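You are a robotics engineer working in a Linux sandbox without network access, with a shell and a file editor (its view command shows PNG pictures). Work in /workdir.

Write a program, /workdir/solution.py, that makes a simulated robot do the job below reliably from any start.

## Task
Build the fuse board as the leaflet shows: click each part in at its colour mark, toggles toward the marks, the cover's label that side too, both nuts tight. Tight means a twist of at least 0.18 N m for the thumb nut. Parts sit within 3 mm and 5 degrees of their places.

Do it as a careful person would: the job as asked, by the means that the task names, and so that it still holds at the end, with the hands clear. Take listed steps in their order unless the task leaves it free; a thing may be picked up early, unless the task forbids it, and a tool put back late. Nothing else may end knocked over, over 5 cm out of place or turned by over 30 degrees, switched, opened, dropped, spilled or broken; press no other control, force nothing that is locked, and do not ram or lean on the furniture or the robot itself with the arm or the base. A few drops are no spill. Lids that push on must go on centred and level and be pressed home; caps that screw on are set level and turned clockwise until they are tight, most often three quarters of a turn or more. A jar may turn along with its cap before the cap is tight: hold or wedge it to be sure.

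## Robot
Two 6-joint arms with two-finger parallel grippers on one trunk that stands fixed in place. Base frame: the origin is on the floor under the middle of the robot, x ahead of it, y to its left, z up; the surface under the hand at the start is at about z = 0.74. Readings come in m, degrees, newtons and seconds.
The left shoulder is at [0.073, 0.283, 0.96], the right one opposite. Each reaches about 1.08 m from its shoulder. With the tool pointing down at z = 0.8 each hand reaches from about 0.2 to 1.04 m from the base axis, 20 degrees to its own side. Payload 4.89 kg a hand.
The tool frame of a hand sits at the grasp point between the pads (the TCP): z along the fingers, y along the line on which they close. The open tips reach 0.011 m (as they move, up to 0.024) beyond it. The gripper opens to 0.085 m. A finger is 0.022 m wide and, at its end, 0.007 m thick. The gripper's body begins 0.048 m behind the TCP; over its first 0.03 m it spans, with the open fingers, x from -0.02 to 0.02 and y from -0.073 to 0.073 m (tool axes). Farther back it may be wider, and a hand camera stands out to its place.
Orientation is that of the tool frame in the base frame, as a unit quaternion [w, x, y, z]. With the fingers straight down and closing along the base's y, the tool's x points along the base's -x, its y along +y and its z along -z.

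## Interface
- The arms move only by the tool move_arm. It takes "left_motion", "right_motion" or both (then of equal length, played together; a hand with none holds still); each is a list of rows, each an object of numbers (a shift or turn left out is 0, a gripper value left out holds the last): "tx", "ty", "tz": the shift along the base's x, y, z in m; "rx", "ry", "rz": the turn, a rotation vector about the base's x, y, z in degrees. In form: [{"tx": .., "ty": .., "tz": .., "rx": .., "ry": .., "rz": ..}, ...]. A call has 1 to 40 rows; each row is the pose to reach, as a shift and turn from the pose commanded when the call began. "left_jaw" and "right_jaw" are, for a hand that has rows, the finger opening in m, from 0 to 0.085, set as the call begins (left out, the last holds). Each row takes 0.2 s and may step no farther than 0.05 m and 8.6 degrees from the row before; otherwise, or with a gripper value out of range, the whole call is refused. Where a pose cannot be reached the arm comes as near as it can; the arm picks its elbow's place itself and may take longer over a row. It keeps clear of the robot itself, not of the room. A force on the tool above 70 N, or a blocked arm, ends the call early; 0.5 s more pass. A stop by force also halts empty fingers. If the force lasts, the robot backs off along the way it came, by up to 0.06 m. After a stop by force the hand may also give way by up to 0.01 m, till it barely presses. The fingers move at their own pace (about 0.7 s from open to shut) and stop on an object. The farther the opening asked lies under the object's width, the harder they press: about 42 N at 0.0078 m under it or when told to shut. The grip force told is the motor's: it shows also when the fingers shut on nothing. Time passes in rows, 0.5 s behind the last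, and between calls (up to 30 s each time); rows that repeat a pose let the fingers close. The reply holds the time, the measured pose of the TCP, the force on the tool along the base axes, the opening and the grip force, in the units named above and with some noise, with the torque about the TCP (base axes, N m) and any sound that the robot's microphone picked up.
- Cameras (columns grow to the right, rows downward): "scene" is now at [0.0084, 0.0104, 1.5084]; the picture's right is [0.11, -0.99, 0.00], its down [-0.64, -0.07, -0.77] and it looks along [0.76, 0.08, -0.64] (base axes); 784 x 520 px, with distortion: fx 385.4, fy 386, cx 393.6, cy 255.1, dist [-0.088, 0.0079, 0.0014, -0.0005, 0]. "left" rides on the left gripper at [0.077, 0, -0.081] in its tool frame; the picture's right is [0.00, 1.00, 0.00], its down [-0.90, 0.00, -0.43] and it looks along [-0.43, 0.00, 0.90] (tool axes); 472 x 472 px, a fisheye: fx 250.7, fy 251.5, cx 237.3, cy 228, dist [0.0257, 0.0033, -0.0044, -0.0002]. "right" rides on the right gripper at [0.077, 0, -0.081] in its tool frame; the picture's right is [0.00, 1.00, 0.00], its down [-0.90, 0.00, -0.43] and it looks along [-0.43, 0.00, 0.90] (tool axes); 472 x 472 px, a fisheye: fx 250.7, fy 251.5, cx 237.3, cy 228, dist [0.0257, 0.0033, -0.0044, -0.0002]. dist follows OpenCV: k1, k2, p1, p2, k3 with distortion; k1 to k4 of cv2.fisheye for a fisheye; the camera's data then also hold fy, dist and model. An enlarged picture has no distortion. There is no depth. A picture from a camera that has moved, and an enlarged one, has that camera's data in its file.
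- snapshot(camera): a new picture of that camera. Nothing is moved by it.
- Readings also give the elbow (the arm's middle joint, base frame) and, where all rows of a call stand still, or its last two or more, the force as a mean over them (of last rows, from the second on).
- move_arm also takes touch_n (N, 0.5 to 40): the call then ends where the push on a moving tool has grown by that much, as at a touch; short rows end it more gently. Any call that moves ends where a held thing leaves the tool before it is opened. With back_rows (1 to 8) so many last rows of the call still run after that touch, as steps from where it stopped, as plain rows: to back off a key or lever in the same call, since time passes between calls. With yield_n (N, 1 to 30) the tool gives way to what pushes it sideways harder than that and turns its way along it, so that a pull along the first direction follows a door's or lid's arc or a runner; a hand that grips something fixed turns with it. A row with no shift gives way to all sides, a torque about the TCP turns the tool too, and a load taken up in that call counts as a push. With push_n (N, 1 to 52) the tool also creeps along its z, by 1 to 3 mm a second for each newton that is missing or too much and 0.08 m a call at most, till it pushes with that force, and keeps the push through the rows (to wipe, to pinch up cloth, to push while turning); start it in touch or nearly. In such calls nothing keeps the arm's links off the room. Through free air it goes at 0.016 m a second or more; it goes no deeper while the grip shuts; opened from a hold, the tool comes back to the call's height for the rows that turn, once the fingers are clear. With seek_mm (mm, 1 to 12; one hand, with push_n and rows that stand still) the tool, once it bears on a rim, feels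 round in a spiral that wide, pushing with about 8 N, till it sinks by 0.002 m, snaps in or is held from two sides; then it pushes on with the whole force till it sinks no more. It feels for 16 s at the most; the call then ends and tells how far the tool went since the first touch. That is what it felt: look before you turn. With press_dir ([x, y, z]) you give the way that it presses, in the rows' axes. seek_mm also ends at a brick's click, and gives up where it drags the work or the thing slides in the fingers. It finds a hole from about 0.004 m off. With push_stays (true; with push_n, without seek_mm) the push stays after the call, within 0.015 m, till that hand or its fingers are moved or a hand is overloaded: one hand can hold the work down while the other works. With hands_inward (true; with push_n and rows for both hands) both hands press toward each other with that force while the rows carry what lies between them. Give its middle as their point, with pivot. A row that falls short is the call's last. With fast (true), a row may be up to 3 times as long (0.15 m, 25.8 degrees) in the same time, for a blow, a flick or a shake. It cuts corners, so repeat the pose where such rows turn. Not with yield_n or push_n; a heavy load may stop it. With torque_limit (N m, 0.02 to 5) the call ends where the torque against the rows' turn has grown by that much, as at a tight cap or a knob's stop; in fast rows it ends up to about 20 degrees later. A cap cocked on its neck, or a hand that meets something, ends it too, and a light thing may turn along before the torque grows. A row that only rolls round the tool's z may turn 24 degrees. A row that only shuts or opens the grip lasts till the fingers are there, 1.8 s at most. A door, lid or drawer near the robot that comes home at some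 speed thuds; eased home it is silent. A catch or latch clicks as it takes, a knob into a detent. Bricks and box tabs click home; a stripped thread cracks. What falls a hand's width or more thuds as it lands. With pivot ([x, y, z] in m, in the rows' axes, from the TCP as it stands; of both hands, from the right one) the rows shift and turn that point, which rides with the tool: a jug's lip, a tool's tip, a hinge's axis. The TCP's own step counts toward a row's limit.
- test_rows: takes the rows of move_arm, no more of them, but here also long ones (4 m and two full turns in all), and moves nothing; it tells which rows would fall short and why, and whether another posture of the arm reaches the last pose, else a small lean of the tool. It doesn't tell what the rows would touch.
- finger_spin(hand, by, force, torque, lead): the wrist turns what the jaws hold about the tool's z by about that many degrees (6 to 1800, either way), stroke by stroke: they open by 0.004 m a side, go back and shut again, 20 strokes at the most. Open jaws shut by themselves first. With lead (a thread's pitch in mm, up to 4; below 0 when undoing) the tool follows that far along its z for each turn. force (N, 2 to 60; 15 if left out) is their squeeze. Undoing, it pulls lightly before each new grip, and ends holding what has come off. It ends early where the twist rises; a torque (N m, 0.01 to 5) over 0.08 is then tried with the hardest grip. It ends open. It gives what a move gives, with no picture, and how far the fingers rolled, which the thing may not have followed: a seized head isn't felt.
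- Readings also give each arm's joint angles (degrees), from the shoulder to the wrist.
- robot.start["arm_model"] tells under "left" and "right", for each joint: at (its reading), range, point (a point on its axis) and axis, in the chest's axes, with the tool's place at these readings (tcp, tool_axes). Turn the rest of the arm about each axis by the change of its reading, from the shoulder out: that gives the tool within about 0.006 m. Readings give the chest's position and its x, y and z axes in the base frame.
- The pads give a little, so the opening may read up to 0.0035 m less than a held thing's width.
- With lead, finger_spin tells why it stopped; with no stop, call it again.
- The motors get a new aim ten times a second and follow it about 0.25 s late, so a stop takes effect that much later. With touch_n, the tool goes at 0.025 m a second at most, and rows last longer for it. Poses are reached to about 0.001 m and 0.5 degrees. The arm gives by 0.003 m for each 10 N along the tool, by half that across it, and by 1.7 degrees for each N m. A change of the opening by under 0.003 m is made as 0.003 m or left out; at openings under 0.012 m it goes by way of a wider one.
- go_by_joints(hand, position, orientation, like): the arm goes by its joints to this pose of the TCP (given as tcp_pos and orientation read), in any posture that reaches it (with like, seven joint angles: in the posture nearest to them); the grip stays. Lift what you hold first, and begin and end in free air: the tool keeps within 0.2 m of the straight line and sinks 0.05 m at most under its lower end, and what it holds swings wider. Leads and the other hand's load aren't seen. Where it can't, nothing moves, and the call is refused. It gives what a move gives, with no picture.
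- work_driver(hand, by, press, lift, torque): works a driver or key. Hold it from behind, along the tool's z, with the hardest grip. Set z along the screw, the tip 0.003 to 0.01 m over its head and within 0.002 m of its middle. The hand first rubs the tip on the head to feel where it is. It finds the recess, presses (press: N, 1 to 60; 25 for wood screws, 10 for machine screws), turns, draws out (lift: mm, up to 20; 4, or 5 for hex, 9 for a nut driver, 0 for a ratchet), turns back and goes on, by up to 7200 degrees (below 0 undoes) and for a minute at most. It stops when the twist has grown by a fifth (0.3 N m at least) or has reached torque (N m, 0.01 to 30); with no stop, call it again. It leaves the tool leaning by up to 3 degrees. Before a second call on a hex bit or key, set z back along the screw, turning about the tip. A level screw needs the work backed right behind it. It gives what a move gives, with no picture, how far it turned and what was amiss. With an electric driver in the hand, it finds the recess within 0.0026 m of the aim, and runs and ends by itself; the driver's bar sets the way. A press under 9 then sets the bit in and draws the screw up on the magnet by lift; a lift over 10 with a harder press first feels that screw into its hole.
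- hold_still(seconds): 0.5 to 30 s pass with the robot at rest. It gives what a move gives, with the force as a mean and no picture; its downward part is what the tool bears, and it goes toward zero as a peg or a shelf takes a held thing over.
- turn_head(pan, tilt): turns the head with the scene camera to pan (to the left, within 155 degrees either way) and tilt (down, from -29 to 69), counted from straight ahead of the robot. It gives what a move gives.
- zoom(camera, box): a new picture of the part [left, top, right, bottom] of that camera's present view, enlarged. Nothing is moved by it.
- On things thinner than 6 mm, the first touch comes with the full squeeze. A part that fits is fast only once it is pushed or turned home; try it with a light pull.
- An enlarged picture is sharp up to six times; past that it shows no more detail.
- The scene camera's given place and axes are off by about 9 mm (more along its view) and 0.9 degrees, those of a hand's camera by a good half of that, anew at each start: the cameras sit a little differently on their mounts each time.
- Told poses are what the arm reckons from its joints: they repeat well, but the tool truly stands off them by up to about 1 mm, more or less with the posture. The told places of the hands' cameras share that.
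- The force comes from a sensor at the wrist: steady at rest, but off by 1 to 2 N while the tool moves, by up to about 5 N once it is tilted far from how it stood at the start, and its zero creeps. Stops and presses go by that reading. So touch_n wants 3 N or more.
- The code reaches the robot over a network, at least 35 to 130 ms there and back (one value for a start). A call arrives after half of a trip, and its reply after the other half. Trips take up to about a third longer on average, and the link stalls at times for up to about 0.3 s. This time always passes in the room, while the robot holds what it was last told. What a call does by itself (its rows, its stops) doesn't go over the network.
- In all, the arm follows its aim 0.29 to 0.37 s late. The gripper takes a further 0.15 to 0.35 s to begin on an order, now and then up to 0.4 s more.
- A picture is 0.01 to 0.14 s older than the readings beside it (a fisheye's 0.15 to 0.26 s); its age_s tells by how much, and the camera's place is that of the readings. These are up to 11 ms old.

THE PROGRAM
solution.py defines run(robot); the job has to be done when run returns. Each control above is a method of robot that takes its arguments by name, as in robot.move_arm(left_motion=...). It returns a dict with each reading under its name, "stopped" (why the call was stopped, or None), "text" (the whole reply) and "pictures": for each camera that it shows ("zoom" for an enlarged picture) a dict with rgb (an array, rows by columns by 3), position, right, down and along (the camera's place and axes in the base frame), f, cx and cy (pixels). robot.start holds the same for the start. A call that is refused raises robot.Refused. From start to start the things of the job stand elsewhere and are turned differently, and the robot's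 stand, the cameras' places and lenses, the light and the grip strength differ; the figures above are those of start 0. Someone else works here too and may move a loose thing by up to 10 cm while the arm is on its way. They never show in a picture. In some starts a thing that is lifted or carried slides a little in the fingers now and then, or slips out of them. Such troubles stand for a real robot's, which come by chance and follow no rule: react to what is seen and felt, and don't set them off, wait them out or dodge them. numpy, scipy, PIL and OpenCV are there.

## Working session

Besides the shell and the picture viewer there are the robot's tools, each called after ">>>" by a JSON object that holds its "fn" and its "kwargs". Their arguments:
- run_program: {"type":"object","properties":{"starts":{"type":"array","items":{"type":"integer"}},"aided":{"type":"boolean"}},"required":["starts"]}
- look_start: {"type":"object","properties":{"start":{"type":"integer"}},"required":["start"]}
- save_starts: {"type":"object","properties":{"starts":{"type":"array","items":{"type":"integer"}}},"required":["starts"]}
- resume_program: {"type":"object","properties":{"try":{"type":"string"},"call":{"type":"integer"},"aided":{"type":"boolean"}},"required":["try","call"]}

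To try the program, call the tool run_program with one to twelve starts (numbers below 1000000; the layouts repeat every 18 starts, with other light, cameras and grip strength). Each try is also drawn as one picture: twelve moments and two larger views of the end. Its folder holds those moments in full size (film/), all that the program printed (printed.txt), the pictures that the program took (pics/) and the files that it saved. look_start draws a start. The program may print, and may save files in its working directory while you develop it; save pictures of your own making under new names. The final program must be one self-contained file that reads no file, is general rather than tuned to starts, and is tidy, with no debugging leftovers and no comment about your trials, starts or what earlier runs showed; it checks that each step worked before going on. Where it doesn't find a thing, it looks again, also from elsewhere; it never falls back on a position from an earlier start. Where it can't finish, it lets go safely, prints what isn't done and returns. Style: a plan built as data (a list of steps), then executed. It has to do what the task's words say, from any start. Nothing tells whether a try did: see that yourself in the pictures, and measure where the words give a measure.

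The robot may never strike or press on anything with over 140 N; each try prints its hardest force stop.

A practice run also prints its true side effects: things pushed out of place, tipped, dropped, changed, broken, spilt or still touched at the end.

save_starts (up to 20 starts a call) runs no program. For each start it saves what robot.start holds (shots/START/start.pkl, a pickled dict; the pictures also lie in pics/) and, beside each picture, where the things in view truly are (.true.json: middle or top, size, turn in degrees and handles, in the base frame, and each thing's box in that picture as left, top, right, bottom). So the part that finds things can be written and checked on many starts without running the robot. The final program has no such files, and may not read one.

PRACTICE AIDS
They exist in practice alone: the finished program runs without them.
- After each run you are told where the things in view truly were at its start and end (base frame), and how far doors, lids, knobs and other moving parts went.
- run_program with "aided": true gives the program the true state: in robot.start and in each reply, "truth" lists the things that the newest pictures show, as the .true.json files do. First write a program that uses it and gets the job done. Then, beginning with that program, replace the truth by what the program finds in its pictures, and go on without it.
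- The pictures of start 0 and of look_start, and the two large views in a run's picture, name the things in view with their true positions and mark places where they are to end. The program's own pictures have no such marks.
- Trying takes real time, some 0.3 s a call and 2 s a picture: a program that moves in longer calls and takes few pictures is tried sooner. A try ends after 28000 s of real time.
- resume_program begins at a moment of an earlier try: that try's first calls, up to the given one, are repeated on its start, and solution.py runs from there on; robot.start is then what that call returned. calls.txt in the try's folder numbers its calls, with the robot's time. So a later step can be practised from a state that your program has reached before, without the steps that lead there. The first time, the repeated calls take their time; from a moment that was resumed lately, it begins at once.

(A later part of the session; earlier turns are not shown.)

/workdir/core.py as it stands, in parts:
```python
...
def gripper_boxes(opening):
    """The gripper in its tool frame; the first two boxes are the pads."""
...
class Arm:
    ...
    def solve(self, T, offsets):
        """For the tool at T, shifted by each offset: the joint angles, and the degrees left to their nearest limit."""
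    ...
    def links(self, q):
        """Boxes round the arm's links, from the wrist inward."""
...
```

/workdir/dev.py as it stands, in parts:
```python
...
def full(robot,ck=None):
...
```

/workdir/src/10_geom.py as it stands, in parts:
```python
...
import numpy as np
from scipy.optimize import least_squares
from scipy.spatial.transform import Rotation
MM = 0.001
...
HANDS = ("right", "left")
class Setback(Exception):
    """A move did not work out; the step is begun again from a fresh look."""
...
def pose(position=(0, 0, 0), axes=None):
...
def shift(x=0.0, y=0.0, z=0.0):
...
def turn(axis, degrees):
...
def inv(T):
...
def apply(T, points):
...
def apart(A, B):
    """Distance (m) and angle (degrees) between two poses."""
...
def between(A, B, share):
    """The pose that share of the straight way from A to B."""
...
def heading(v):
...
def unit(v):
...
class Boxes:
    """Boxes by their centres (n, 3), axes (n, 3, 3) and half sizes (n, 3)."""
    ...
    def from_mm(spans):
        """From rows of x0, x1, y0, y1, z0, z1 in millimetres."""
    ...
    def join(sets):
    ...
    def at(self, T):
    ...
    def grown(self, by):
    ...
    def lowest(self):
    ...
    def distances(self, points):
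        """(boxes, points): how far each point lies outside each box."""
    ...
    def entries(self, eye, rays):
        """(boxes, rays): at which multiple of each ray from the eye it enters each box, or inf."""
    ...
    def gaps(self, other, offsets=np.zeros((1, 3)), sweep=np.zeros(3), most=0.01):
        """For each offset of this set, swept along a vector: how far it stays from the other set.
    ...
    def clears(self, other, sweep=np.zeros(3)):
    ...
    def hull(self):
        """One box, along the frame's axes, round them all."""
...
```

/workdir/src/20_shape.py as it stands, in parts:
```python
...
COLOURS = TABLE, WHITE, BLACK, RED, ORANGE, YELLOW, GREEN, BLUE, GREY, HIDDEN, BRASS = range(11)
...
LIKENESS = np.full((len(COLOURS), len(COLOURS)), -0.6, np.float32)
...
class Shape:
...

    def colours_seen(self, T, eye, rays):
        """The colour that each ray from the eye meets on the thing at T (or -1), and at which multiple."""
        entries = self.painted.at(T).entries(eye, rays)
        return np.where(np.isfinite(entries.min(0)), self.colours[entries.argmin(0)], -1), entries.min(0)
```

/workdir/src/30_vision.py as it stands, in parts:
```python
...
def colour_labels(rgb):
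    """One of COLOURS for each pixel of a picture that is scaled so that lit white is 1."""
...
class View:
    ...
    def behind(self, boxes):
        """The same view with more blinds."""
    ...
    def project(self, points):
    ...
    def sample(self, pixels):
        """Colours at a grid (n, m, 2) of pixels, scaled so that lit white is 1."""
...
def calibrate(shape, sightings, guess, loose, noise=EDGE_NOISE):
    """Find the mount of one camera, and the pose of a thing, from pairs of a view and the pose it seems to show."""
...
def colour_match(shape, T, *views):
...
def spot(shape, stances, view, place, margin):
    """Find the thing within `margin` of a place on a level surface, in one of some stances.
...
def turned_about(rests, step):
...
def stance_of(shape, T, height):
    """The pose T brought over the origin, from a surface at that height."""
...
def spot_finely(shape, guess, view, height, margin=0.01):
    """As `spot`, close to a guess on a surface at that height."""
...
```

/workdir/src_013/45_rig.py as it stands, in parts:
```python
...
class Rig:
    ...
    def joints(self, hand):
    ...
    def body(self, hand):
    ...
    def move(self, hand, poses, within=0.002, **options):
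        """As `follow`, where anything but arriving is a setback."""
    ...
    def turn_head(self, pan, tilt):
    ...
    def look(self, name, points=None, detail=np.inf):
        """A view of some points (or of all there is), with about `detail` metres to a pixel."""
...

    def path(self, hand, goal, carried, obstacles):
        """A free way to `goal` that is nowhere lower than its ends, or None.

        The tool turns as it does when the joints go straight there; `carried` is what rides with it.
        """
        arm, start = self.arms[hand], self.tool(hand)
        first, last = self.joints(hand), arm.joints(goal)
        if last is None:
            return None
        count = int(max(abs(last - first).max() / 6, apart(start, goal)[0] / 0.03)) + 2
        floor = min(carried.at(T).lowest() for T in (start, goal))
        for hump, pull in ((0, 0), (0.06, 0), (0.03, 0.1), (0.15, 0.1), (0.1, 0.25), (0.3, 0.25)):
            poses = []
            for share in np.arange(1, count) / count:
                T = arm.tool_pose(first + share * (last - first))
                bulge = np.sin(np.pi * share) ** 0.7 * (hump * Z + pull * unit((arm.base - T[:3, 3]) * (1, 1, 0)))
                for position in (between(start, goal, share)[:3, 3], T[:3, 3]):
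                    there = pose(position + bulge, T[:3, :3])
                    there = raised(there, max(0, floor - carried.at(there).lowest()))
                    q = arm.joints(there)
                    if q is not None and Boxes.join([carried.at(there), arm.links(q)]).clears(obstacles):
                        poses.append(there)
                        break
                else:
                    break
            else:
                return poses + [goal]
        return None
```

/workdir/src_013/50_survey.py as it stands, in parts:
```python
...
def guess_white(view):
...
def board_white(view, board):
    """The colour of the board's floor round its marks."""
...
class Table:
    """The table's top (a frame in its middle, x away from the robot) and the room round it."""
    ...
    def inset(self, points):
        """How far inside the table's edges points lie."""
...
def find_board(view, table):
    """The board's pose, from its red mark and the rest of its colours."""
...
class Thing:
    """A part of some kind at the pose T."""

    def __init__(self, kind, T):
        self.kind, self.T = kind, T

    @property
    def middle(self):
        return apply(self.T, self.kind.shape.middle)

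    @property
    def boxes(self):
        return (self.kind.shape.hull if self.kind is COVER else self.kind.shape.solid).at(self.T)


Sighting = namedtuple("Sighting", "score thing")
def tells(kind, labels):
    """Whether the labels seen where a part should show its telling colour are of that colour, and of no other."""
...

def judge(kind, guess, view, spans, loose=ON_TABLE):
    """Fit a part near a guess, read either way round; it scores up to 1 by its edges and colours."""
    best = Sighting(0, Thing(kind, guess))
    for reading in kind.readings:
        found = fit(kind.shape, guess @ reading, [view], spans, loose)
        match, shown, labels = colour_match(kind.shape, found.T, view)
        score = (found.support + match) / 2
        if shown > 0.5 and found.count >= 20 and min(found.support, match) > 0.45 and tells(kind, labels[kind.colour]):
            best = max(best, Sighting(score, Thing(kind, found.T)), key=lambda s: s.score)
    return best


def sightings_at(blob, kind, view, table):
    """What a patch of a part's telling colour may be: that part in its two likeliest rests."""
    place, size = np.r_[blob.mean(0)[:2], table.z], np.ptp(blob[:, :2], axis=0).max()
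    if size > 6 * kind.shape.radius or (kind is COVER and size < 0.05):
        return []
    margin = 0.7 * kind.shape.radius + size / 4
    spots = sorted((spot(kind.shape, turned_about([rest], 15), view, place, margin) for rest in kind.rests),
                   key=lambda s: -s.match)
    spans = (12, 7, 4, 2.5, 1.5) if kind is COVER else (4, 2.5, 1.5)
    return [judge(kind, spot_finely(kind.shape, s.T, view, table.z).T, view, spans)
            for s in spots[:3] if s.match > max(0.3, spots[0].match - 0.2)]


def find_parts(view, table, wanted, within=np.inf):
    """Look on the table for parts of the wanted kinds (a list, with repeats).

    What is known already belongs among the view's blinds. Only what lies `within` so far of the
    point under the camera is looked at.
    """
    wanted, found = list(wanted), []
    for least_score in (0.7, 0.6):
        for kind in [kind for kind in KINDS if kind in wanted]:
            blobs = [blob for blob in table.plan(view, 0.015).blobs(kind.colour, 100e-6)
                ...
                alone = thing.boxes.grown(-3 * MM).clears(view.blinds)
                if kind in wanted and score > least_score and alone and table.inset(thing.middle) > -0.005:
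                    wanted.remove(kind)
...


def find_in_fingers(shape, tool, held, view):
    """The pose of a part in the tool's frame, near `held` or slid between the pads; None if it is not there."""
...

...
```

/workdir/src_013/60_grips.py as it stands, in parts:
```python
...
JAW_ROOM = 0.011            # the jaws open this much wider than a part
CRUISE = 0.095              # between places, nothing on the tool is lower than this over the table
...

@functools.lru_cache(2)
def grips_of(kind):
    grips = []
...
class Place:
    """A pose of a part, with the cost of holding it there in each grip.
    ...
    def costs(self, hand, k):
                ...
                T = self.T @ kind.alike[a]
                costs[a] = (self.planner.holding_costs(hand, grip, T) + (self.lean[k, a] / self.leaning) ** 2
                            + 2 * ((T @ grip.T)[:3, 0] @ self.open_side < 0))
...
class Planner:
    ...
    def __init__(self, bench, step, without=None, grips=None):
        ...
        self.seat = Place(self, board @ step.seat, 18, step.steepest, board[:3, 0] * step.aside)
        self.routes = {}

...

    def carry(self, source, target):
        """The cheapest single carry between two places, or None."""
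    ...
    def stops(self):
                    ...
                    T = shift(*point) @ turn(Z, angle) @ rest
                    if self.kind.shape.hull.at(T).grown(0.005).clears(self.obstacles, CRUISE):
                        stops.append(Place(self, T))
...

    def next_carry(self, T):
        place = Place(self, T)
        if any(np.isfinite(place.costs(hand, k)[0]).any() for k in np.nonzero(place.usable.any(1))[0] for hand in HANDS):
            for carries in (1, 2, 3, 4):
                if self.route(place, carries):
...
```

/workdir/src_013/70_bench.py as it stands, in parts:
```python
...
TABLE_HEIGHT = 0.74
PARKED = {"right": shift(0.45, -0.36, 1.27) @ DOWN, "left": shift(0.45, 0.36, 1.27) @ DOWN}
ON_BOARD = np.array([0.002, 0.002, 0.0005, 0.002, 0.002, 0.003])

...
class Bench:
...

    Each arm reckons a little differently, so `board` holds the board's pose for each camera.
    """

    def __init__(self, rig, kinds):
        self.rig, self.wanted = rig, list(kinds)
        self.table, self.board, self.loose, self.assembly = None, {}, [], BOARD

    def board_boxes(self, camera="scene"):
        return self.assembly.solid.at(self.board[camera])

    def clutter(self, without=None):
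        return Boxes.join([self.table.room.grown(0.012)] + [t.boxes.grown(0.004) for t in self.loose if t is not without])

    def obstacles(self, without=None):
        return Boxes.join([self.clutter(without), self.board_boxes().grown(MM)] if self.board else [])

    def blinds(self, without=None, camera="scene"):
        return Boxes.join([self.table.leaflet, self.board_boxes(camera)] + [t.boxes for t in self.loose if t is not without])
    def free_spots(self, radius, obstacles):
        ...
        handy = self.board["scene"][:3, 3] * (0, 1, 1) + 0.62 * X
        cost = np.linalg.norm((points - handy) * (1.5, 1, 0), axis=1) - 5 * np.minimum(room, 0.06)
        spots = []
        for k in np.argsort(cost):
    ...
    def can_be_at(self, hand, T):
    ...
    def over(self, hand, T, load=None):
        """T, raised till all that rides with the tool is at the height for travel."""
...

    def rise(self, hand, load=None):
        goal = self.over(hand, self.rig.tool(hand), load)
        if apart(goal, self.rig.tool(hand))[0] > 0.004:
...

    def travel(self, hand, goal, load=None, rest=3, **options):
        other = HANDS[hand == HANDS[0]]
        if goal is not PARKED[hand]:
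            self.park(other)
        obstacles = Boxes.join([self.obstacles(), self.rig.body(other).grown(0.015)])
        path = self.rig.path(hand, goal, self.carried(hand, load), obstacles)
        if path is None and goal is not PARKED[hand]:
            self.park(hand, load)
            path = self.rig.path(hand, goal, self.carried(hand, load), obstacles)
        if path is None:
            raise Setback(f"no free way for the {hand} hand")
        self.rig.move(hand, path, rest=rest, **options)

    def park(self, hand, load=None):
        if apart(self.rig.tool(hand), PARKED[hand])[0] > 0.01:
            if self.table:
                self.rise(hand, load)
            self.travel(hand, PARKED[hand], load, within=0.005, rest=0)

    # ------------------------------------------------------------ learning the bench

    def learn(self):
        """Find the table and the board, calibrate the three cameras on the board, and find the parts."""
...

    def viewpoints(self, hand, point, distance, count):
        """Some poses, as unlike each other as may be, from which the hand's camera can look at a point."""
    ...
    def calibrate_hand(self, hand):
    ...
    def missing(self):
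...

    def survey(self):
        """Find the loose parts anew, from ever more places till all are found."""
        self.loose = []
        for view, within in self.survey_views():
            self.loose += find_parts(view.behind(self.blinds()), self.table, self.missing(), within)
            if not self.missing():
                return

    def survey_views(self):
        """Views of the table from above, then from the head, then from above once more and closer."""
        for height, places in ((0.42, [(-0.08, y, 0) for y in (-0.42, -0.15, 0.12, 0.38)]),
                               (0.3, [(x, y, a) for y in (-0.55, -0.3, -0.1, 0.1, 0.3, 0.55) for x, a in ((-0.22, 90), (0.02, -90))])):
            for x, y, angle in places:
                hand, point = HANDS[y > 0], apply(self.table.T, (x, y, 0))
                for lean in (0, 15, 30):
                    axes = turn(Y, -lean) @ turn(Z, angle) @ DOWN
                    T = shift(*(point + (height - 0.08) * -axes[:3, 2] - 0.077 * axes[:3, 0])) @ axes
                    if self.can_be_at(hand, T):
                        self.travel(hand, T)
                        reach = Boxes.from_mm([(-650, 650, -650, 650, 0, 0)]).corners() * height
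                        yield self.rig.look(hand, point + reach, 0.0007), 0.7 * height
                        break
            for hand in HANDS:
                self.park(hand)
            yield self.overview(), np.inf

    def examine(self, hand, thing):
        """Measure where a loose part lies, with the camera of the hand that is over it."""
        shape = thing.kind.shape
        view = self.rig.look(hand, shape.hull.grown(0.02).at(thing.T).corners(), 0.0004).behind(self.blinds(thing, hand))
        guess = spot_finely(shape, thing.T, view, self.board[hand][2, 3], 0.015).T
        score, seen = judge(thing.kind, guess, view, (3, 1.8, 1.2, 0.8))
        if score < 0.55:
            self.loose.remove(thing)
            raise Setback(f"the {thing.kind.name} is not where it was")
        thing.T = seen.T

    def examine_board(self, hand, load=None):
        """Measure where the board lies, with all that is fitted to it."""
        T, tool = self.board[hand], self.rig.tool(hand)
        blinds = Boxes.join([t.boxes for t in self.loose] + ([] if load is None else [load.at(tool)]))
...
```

```bash
cd /workdir && python3 - <<'EOF'
def sub(f,a,b,n=1):
    s=open(f).read(); assert s.count(a)>=1,(f,a); assert n!=1 or s.count(a)==1,(f,a,s.count(a)); open(f,'w').write(s.replace(a,b))
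f='src/20_shape.py'
sub(f,'''    def colours_seen(self, T, eye, rays):''','''    def skin(self, count, rng):
        """Points strewn over the surface, their normals and colours, and the area that each stands for."""
        half = self.painted.half
        areas = 8 * half.prod(1)[:, None] / half
        box, axis = np.divmod(rng.choice(areas.size, 8 * count, p=areas.ravel() / areas.sum()), 3)
        normals = np.eye(3)[axis] * rng.choice((-1, 1), (len(box), 1))
        points = self.painted.centre[box] + half[box] * np.where(normals, normals, rng.uniform(-1, 1, normals.shape))
        bare = np.nonzero(self.painted.distances(points + 0.02 * MM * normals).min(0) > 0)[0]
        k = bare[:count]
        return points[k], normals[k], self.colours[box[k]], areas.sum() * len(bare) / len(box) / len(k)

    def colours_seen(self, T, eye, rays):''')

f='src/50_survey.py'
sub(f,'''    """A part of some kind at the pose T."""

    def __init__(self, kind, T):
        self.kind, self.T = kind, T
''','''    """A part of some kind at the pose T; `askew` if it does not simply rest on the table."""

    def __init__(self, kind, T, askew=False):
        self.kind, self.T, self.askew = kind, T, askew
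''')
sub(f,'''def judge(kind, guess, view, spans, loose=ON_TABLE):
    """Fit a part near a guess, read either way round; it scores up to 1 by its edges and colours."""
    best = Sighting(0, Thing(kind, guess))
    for reading in kind.readings:
        found = fit(kind.shape, guess @ reading, [view], spans, loose)
        match, shown, labels = colour_match(kind.shape, found.T, view)
        score = (found.support + match) / 2
        if shown > 0.5 and found.count >= 20 and min(found.support, match) > 0.45 and tells(kind, labels[kind.colour]):
''','''def judge(kind, guess, views, spans, loose=ON_TABLE, least=0.45):
    """Fit a part near a guess, read either way round; it scores up to 1 by its edges and colours."""
    best = Sighting(0, Thing(kind, guess))
    for reading in kind.readings:
        found = fit(kind.shape, guess @ reading, views, spans, loose)
        match, shown, labels = colour_match(kind.shape, found.T, *views)
        score = (found.support + match) / 2
        if found.count >= 20 and min(found.support, match, shown) > least and tells(kind, labels[kind.colour]):
''')
sub(f,"table.z).T, view, spans)","table.z).T, [view], spans)")
sub(f,'''def find_parts(view, table, wanted, within=np.inf):''','''def find_parts(view, table, wanted, doubt, within):''')
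sub(f,'''    point under the camera is looked at.
''','''    point under the camera is looked at. `doubt` tells what to take off the score of a thing.
''')
sub(f,"if kind in wanted and score > least_score and alone","if kind in wanted and score - doubt(thing) > least_score and alone")
sub(f,'''def find_in_fingers(''','''def find_moved(shape, T, view):
    """The pose of a large thing that stood on the table at T and may have been moved."""
    guess = spot(shape, turned_about([stance_of(shape, T, T[2, 3])], 6), view, T[:3, 3], 0.15).T
    guess = spot_finely(shape, guess, view, T[2, 3]).T
    there = fit(shape, T, [view], (3, 2, 1.5), ON_TABLE)
    elsewhere = fit(shape, guess, [view], (12, 7, 4, 2.5, 1.5), ON_TABLE)
    return (elsewhere if elsewhere.support > there.support + 0.1 else there).T


def find_in_fingers(''')
open('src/55_askew.py','w').write('''

# ---------------------------------------------------------------- finding a part that lies anyhow

class Comparison:
    """A view, on a coarse grid, beside what the known boxes would look like in it.

    `gain` tells for each colour and cell how much better that colour explains the picture.
    """

    def __init__(self, view, boxes, colours, stride):
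        self.view, self.stride = view, stride
        pixels = np.dstack(np.meshgrid(*(np.arange(0, n, stride) for n in view.size)))
        self.rays = np.dstack([(pixels - view.centre) / view.f, np.ones(pixels.shape[:2])]) @ view.T[:3, :3].T
        known, self.depth = np.full(pixels.shape[:2], HIDDEN), np.full(pixels.shape[:2], np.inf)
        boxes, colours = Boxes.join([boxes, view.blinds]), np.r_[colours, [HIDDEN] * len(view.blinds)]
        for k, corners in enumerate(view.project(boxes.corners()).reshape(-1, 8, 2) / stride):
            (u0, v0), (u1, v1) = np.clip([corners.min(0), corners.max(0) + 1], 0, 1e4).astype(int)
            window = np.s_[v0:v1, u0:u1]
            depth = boxes[k:k + 1].entries(view.eye, self.rays[window].reshape(-1, 3)).reshape(known[window].shape)
            known[window][depth < self.depth[window]] = colours[k]
            self.depth[window] = np.minimum(self.depth[window], depth)
        self.seen = np.where(known == HIDDEN, HIDDEN, colour_labels(view.sample(pixels)))
        self.seen[[0, -1]] = self.seen[:, [0, -1]] = HIDDEN
        near = np.array([cv2.dilate(np.uint8(known == colour), np.ones((3, 3))) for colour in COLOURS])
        likeness = LIKENESS[:, self.seen]
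        self.gain = likeness - np.where(near, likeness, -1).max(0)

    def news(self, colour):
        """Where that colour is seen and was not expected."""
        return cv2.morphologyEx(np.uint8((self.seen == colour) & (self.gain[colour] > 0.2)), cv2.MORPH_OPEN, np.ones((3, 3)))

    def patches(self, colour, least):
        """The place of each unexpected patch of that colour with at least that area (m2), the largest first."""
        count, index = cv2.connectedComponents(self.news(colour))
        areas = [((self.depth[index == k] * self.stride / self.view.f) ** 2).sum() for k in range(1, count)]
        return [self.view.eye + (self.rays[index == k] * (self.depth[index == k, None] - 0.015)).mean(0)
                for k in np.argsort(areas)[::-1] + 1 if areas[k - 1] > least]

    def cells(self, points):
        """The row and column of points, and whether they lie before what is known."""
        local = apply(inv(self.view.T), points)
        depth = np.maximum(local[..., 2], 1e-4)
        u, v = (np.clip((self.view.centre[k] + self.view.f * local[..., k] / depth) / self.stride + 0.5,
                        0, self.depth.shape[1 - k] - 1).astype(int) for k in (0, 1))
        return v, u, depth < self.depth[v, u] + 0.003


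class Relief:
    """How high the known boxes reach round a place."""

    def __init__(self, boxes, place, reach):
        self.low, self.cell = place[:2] - reach, reach / 150
        self.heights = np.zeros((301, 301), np.float32)
        for corners in sorted(boxes.corners().reshape(-1, 8, 3), key=lambda c: c[:, 2].max()):
            outline = cv2.convexHull(np.int32((corners[:, :2] - self.low) / self.cell))
            cv2.fillConvexPoly(self.heights, outline, float(corners[:, 2].max()))
        self.heights = cv2.erode(self.heights, np.ones((3, 3)))

    def clearance(self, points):
        cells = np.clip((points[..., :2] - self.low) / self.cell, 0, 300).astype(int)
        return points[..., 2] - self.heights[cells[..., 1], cells[..., 0]]


def poses_explaining(kind, comparisons, relief, place):
    """Poses of a part near a place that best explain what is unexpected in some views, by a random search."""
    rng, shape = np.random.default_rng(0), kind.shape
    points, normals, colours, area = shape.skin(300, rng)
    anchor = points[colours == kind.colour].mean(0)

    def gains(axes, where):
        world = (points - anchor) @ axes.transpose(0, 2, 1) + where[:, None]
        total = -0.7 * len(comparisons) * np.clip(-relief.clearance(world) / 0.004 - 0.25, 0, 1).sum(1)
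        for c in comparisons:
            facing = np.maximum(np.einsum("nij,ni->nj", axes, unit(c.view.eye - where)) @ normals.T, 0)
            v, u, shown = c.cells(world)
            total += (facing * shown * c.gain[colours, v, u]).sum(1)
        return total * area / len(comparisons)

    grid = place + np.stack(np.meshgrid(*[np.arange(-60, 61, 3) * MM] * 3), 3)
    votes = sum(c.news(kind.colour)[v, u] * shown for c in comparisons for v, u, shown in [c.cells(grid)])
    votes = (votes * (relief.clearance(grid) > 0)).astype(float)
    if votes.max() < 2:
        return []
    chance = gaussian_filter(votes ** 4, 1.5).ravel() ** 3
    where = rng.choice(grid.reshape(-1, 3), 10000, p=chance / chance.sum())
    axes = Rotation.from_quat(rng.normal(size=(len(where), 4))).as_matrix()
    best = np.concatenate([gains(axes[k:k + 1000], where[k:k + 1000]) for k in range(0, len(where), 1000)])
    for keep, spread in zip(np.geomspace(100, 20, 16).astype(int), np.geomspace(1, 0.1, 16)):
        order = np.argsort(-best)[:keep]
        axes, where, best = axes[order], where[order], best[order]
        for k in range(keep):
            sizes = spread * rng.uniform(0, 1, (2, 40, 1))
            turned = Rotation.from_rotvec(0.3 * sizes[0] * rng.normal(size=(40, 3))).as_matrix() @ axes[k]
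            shifted = where[k] + (0.003 + 0.08 * shape.radius) * sizes[1] * rng.normal(size=(40, 3))
            tried = gains(turned, shifted)
            if tried.max() > best[k]:
                axes[k], where[k], best[k] = turned[tried.argmax()], shifted[tried.argmax()], tried.max()
    poses = []
    for k in np.argsort(-best):
        T = pose(where[k], axes[k]) @ shift(*-anchor)
        distinct = all(apart(T @ alike, U)[1] > 10 for U in poses for alike in kind.alike)
        if distinct and best[k] > max(100e-6, 0.6 * best.max()):
            poses.append(T)
    return poses[:8]
''')
sub('src/10_geom.py',"from scipy.optimize","from scipy.ndimage import gaussian_filter\nfrom scipy.optimize")

# ---- planner
f='src/60_grips.py'
sub(f,'''@functools.lru_cache(2)
def grips_of''','''def way_out(tool):
    """The most upward direction in which open fingers can leave a part."""
    return unit(Z - tool[2, 1] * tool[:3, 1])


@functools.lru_cache(2)
def grips_of''')
sub(f,"self.planner.holding_costs(hand, grip, T)","self.planner.holding_costs(hand, k, T)")
s=open(f).read(); a=s.index('        self.routes = {}'); b=s.index('    def carry(self, source')
s=s[:a]+'''        self.routes, self.exits = {}, {}

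    def can_leave(self, k, way):
        """For each offset of grip k: whether the open fingers pass the part itself along a way in its frame."""
        grip, key = self.grips[k], (k, *way.round(2))
        if key not in self.exits:
            fingers = gripper_boxes(min(grip.width + JAW_ROOM, WIDEST)).at(grip.T)
            self.exits[key] = fingers.gaps(self.kind.shape.solid, grip.offsets, CRUISE * way, 0.002) > 0.0015
        return self.exits[key]

    def holding_costs(self, hand, k, T):
        """For each offset of grip k on the part at T: the cost, or inf where the hand cannot come down there."""
        grip = self.grips[k]
        tool, offsets = T @ grip.T, grip.offsets @ T[:3, :3].T
        arm, way, barred = self.bench.rig.arms[hand], way_out(tool), np.full(len(offsets), np.inf)
        shut, wide = (gripper_boxes(min(grip.width + room, WIDEST)).at(tool) for room in (0, JAW_ROOM))
        good = min(shut.lowest(), wide.lowest()) + offsets[:, 2] - self.bench.table.z >= 0.002
        if not good.any():
            return barred
        (low, low_slack), (high, high_slack) = (arm.solve(tool, offsets + by * way) for by in (-0.003, CRUISE + 0.01))
        good &= (np.minimum(low_slack, high_slack) > 4) & (abs(low - high).max(1) < 60)
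        if not good.any():
            return barred
        n = np.nonzero(good)[0][good.sum() // 2]
        if not Boxes.join([arm.links(low[n]), arm.links(high[n])]).clears(self.bench.table.room):
            return barred
        room, free = (Boxes.join([shut, wide]).gaps(boxes, offsets, CRUISE * way, most)
                      for boxes, most in ((self.clutter, 0.006), (self.board, MM)))
        good &= (room > 0) & (free > 0) & self.can_leave(k, way @ T[:3, :3])
        lever = np.linalg.norm((apply(T, grip.contact) - apply(T, self.kind.shape.middle))[:, :2], axis=1)
        strain = (np.maximum(0, 40 - low[:, 2]) / 25) ** 2 + (np.maximum(0, abs(low[:, 5]) - 120) / 60) ** 2
        cost = lever / 0.02 + (1 - room / 0.006) + strain + (hand == "left") * 0.05 + self.bench.shyness(hand, tool)
        return np.where(good, cost, np.inf)

'''+s[b:]
open(f,'w').write(s)
sub(f,"clears(self.obstacles, CRUISE)","clears(self.obstacles, CRUISE * Z)")
sub(f,'''    def next_carry(self, T):
        place = Place(self, T)
''','''    def next_carry(self, thing):
        """The first carry for a loose part; one that lies askew is first set down squarely."""
        place = Place(self, thing.T)
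''')
sub(f,"for carries in (1, 2, 3, 4):","for carries in range(2 if thing.askew else 1, 5):")

# ---- bench
f='src/70_bench.py'
sub(f,'''    Each arm reckons a little differently, so `board` holds the board's pose for each camera.
''','''    Each arm reckons a little differently, so `board` holds the board's pose for each camera.
    `mishaps` are the carries that went wrong in the present step.
''')
sub(f,'''self.assembly = None, {}, [], BOARD
''','''self.assembly = None, {}, [], BOARD
        self.mishaps = []

    def shyness(self, hand, tool):
        """The cost of a pose of the tool for being like those of earlier mishaps."""
        return 1.5 * sum(m.hand == hand and np.less(apart(T @ m.grip, tool), (0.05, 12)).all()
                         for m in self.mishaps for T in (m.source, m.target))

    def doubt(self, thing):
        return 0.15 * sum(np.less(apart(thing.T @ alike, m.source), (0.008, 16)).all()
                          for m in self.mishaps for alike in thing.kind.alike)
''')
sub(f,'''        cost = np.linalg.norm((points - handy) * (1.5, 1, 0), axis=1) - 5 * np.minimum(room, 0.06)
''','''        cost = (np.linalg.norm((points - handy) * (1.5, 1, 0), axis=1) - 5 * np.minimum(room, 0.06)
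                - 5 * np.minimum(self.table.inset(points), 0.12))
''')
sub(f,'''    def rise(self, hand, load=None):
''','''    def approach(self, hand, tool):
        """The pose from which the hand comes down to take something with the tool at that pose."""
        return self.over(hand, shift(*0.05 * way_out(tool)) @ tool)

    def rise(self, hand, load=None):
''')
s=open(f).read(); a=s.index('    def travel(self'); b=s.index('    # ------------------------------------------------------------ learning')
s=s[:a]+'''    def travel(self, hand, goal, load=None, rest=3, **options):
        """Take the hand to a pose: straight there, or else by way of one over the middle of the table."""
        other = HANDS[hand == HANDS[0]]
        if goal is not PARKED[hand]:
            self.park(other)
        obstacles, carried = Boxes.join([self.obstacles(), self.rig.body(other).grown(0.015)]), self.carried(hand, load)
        start = self.rig.tool(hand)
        ways = [[start, goal]] + [[start, pose((x, goal[1, 3] / 2, TABLE_HEIGHT + z), T[:3, :3]), goal]
                                  for z in (0.2, 0.3, 0.45) for x in (0.7, 0.6) for T in (DOWN, goal, start)]
        for way in ways:
            legs = [self.rig.path(hand, A, B, carried, obstacles) for A, B in zip(way, way[1:])]
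            if all(legs):
                return self.rig.move(hand, sum(legs, []), rest=rest, **options)
        raise Setback(f"no free way for the {hand} hand")

    def park(self, hand):
        if apart(self.rig.tool(hand), PARKED[hand])[0] > 0.01:
            if self.table:
                self.rise(hand)
            self.travel(hand, PARKED[hand], within=0.005, rest=0)

'''+s[b:]
a=s.index('    def learn(self'); b=s.index('    def viewpoints')
s=s[:a]+'''    def learn(self, pan, tilt):
        """Find the table and the board, calibrate the three cameras on the board, and find the parts."""
        rig, scene = self.rig, self.rig.cameras["scene"]
        for camera in rig.cameras.values():
            camera.mount = np.eye(4)
        for hand in HANDS:
            self.park(hand)
        rig.turn_head(pan, tilt)
        wide = rig.look("scene")
        scene.white = guess_white(wide)
        self.table = Table(wide, TABLE_HEIGHT)
        self.board["scene"] = find_board(self.overview(), self.table)
        for hand in HANDS:
            self.board[hand] = self.calibrate_hand(hand)
        if apart(*(self.board[hand] for hand in HANDS))[0] > 0.005:
            raise Setback("the two hands see the board in different places")
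        self.board["scene"], view = between(*(self.board[hand] for hand in HANDS), 0.5), self.overview()
        seen = find_board(view, self.table)
        scene.white = board_white(view, seen)
        calibrate(BOARD, [(view, seen)], self.board["scene"], ON_BOARD / 10, noise=0.006)
        self.table = Table(wide, self.board["scene"][2, 3])
        self.survey()

    def overview(self):
        for hand in HANDS:
            self.park(hand)
        return self.rig.look("scene", np.r_[self.table.corners() - 0.02 * Z, self.table.corners() + 0.08 * Z], 0.0009)

'''+s[b:]
a=s.index('    def survey(self'); 
s=s[:a]+'''    def survey(self):
        """Find the loose parts anew: from ever more places, at rest on the table or else askew, till all are found."""
        self.loose, searched = [], []
        for height, places in LOOKOUTS:
            for view, within in self.views_from(height, places):
                self.loose += find_parts(view.behind(self.blinds()), self.table, self.missing(), self.doubt, within)
                if not self.missing():
                    return
            board = apply(inv(self.table.T), self.board["scene"][:3, 3])
            for view, _ in self.views_from(height, [(board[0], board[1], 0)] + places):
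                for kind in [kind for kind in KINDS if kind in self.missing()]:
                    for place in self.compare(view, "scene", 2).patches(kind.colour, 60e-6)[:2]:
                        new = all(other is not kind or np.linalg.norm(place - there) > 0.04 for other, there in searched)
                        if new and kind in self.missing():
                            searched.append((kind, place))
                            self.find_askew(kind, place)
                if not self.missing():
                    return

    def views_from(self, height, places):
        """Views from a height over some places of the table, then from the head; each with the range it is good for."""
        for x, y, angle in places:
            point = apply(self.table.T, (x, y, 0))
            for lean, hand in itertools.product((0, 15, 30), HANDS[::-1] if y > 0 else HANDS):
                axes = turn(Y, -lean) @ turn(Z, angle) @ DOWN
                T = shift(*(point + (height - 0.08) * -axes[:3, 2] - 0.077 * axes[:3, 0])) @ axes
                if self.can_be_at(hand, T):
                    self.travel(hand, T)
                    reach = Boxes.from_mm([(-650, 650, -650, 650, 0, 0)]).corners() * height
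                    yield self.rig.look(hand, point + reach, 0.0007), 0.7 * height
                    break
        yield self.overview(), np.inf

    def scenery(self, camera):
        """All that is known, as boxes and their colours."""
        top = Boxes(np.array([[0, 0, -0.01]]), np.eye(3)[None], np.r_[self.table.half - 0.005, 0.01][None])
        things = [(self.assembly, self.board[camera])] + [(t.kind.shape, t.T) for t in self.loose]
        return (Boxes.join([top.at(self.table.T)] + [shape.painted.at(T) for shape, T in things]),
                np.concatenate([[TABLE]] + [shape.colours for shape, _ in things]))

    def compare(self, view, camera, stride):
        return Comparison(view.behind(self.table.leaflet.grown(0.01)), *self.scenery(camera), stride)

    def find_askew(self, kind, place):
        """Look at a place from several sides for a part that lies there anyhow."""
        hand = HANDS[bool(place[1] > 0)]
        reach, views = min(2 * kind.shape.radius + 0.02, 0.2), []
        for T in self.viewpoints(hand, place, 0.24 + kind.shape.radius / 3, 4):
            self.travel(hand, T)
            views.append(self.rig.look(hand, place + reach * np.r_[np.eye(3)[:2], -np.eye(3)[:2]], 0.0005))
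        relief = Relief(self.scenery(hand)[0], place, reach + 0.06)
        guesses = poses_explaining(kind, [self.compare(view, hand, 2) for view in views], relief, place)
        views = [view.behind(self.blinds(camera=hand)) for view in views]
        sightings = [judge(kind, guess, views, (5, 3, 2, 1.2), ANYHOW, 0.35) for guess in guesses]
        score, thing = max(sightings, key=lambda s: s.score, default=(0, None))
        if score > 0.6:
            self.loose.append(Thing(kind, thing.T, askew=True))

    def examine(self, hand, thing):
        """Measure where a loose part lies, with the camera of the hand that is over it."""
        shape = thing.kind.shape
        view = self.rig.look(hand, shape.hull.grown(0.02).at(thing.T).corners(), 0.0004).behind(self.blinds(thing, hand))
        if thing.askew:
            if colour_match(shape, thing.T, view).shown < 0.4:
                return
            score, seen = judge(thing.kind, thing.T, [view], (2.5, 1.5, 1), ANYHOW / 20, 0.3)
        else:
            guess = spot_finely(shape, thing.T, view, self.board[hand][2, 3], 0.015).T
            score, seen = judge(thing.kind, guess, [view], (3, 1.8, 1.2, 0.8), least=0.3)
        if score < 0.5:
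            raise Setback(f"the {thing.kind.name} is not where it was")
        thing.T = seen.T

    def examine_board(self, hand, load=None):
        """Measure where the board lies, with all that is fitted to it."""
        T, tool = self.board[hand], self.rig.tool(hand)
        blinds = Boxes.join([t.boxes for t in self.loose] + ([] if load is None else [load.at(tool)]))
        view = self.rig.look(hand, self.assembly.hull.at(T).corners(), 0.0005).behind(blinds.grown(MM))
        found = fit(self.assembly, T, [view], (3, 2, 1.2, 0.8), ON_BOARD)
        if found.support < 0.45:
            raise Setback("the board is not where it was")
        self.move_board(T, found.T)

    def find_board_again(self):
        """See from the head whether the board has been moved, and where to."""
        T = self.board["scene"]
        found = find_moved(self.assembly, T, self.overview().behind(self.table.leaflet))
        if np.greater(apart(T, found), (0.0025, 1)).any():
            self.move_board(T, shift(*found[:2, 3], T[2, 3]) @ turn(Z, heading(found[:, 0])))

    def move_board(self, old, new):
        self.board = {camera: new @ inv(old) @ T for camera, T in self.board.items()}
'''
open(f,'w').write(s)
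sub(f,'''ON_BOARD = np''','''# Heights from which the hands' cameras look over the table, with places (x, y in its frame) and turns of the tool.
LOOKOUTS = [(0.42, [(-0.08, y, 0) for y in (-0.42, -0.15, 0.12, 0.38)]),
            (0.3, [(x, y, a) for y in (-0.55, -0.3, -0.1, 0.1, 0.3, 0.55) for x, a in ((-0.22, 90), (0.02, -90))])]
ON_BOARD = np''')
f='src/45_rig.py'
sub(f,'''    def path(self, hand, goal, carried, obstacles):
        """A free way to `goal` that''','''    def path(self, hand, start, goal, carried, obstacles):
        """A free way between two poses that''')
sub(f,'''        arm, start = self.arms[hand], self.tool(hand)
        first, last = self.joints(hand), arm.joints(goal)
        if last is None:
            return None
''','''        arm = self.arms[hand]
        first, last = arm.solve(start, np.zeros((1, 3)))[0][0], arm.joints(goal)
        if last is None:
            return None
''')
EOF
```

```text
(no output)
```

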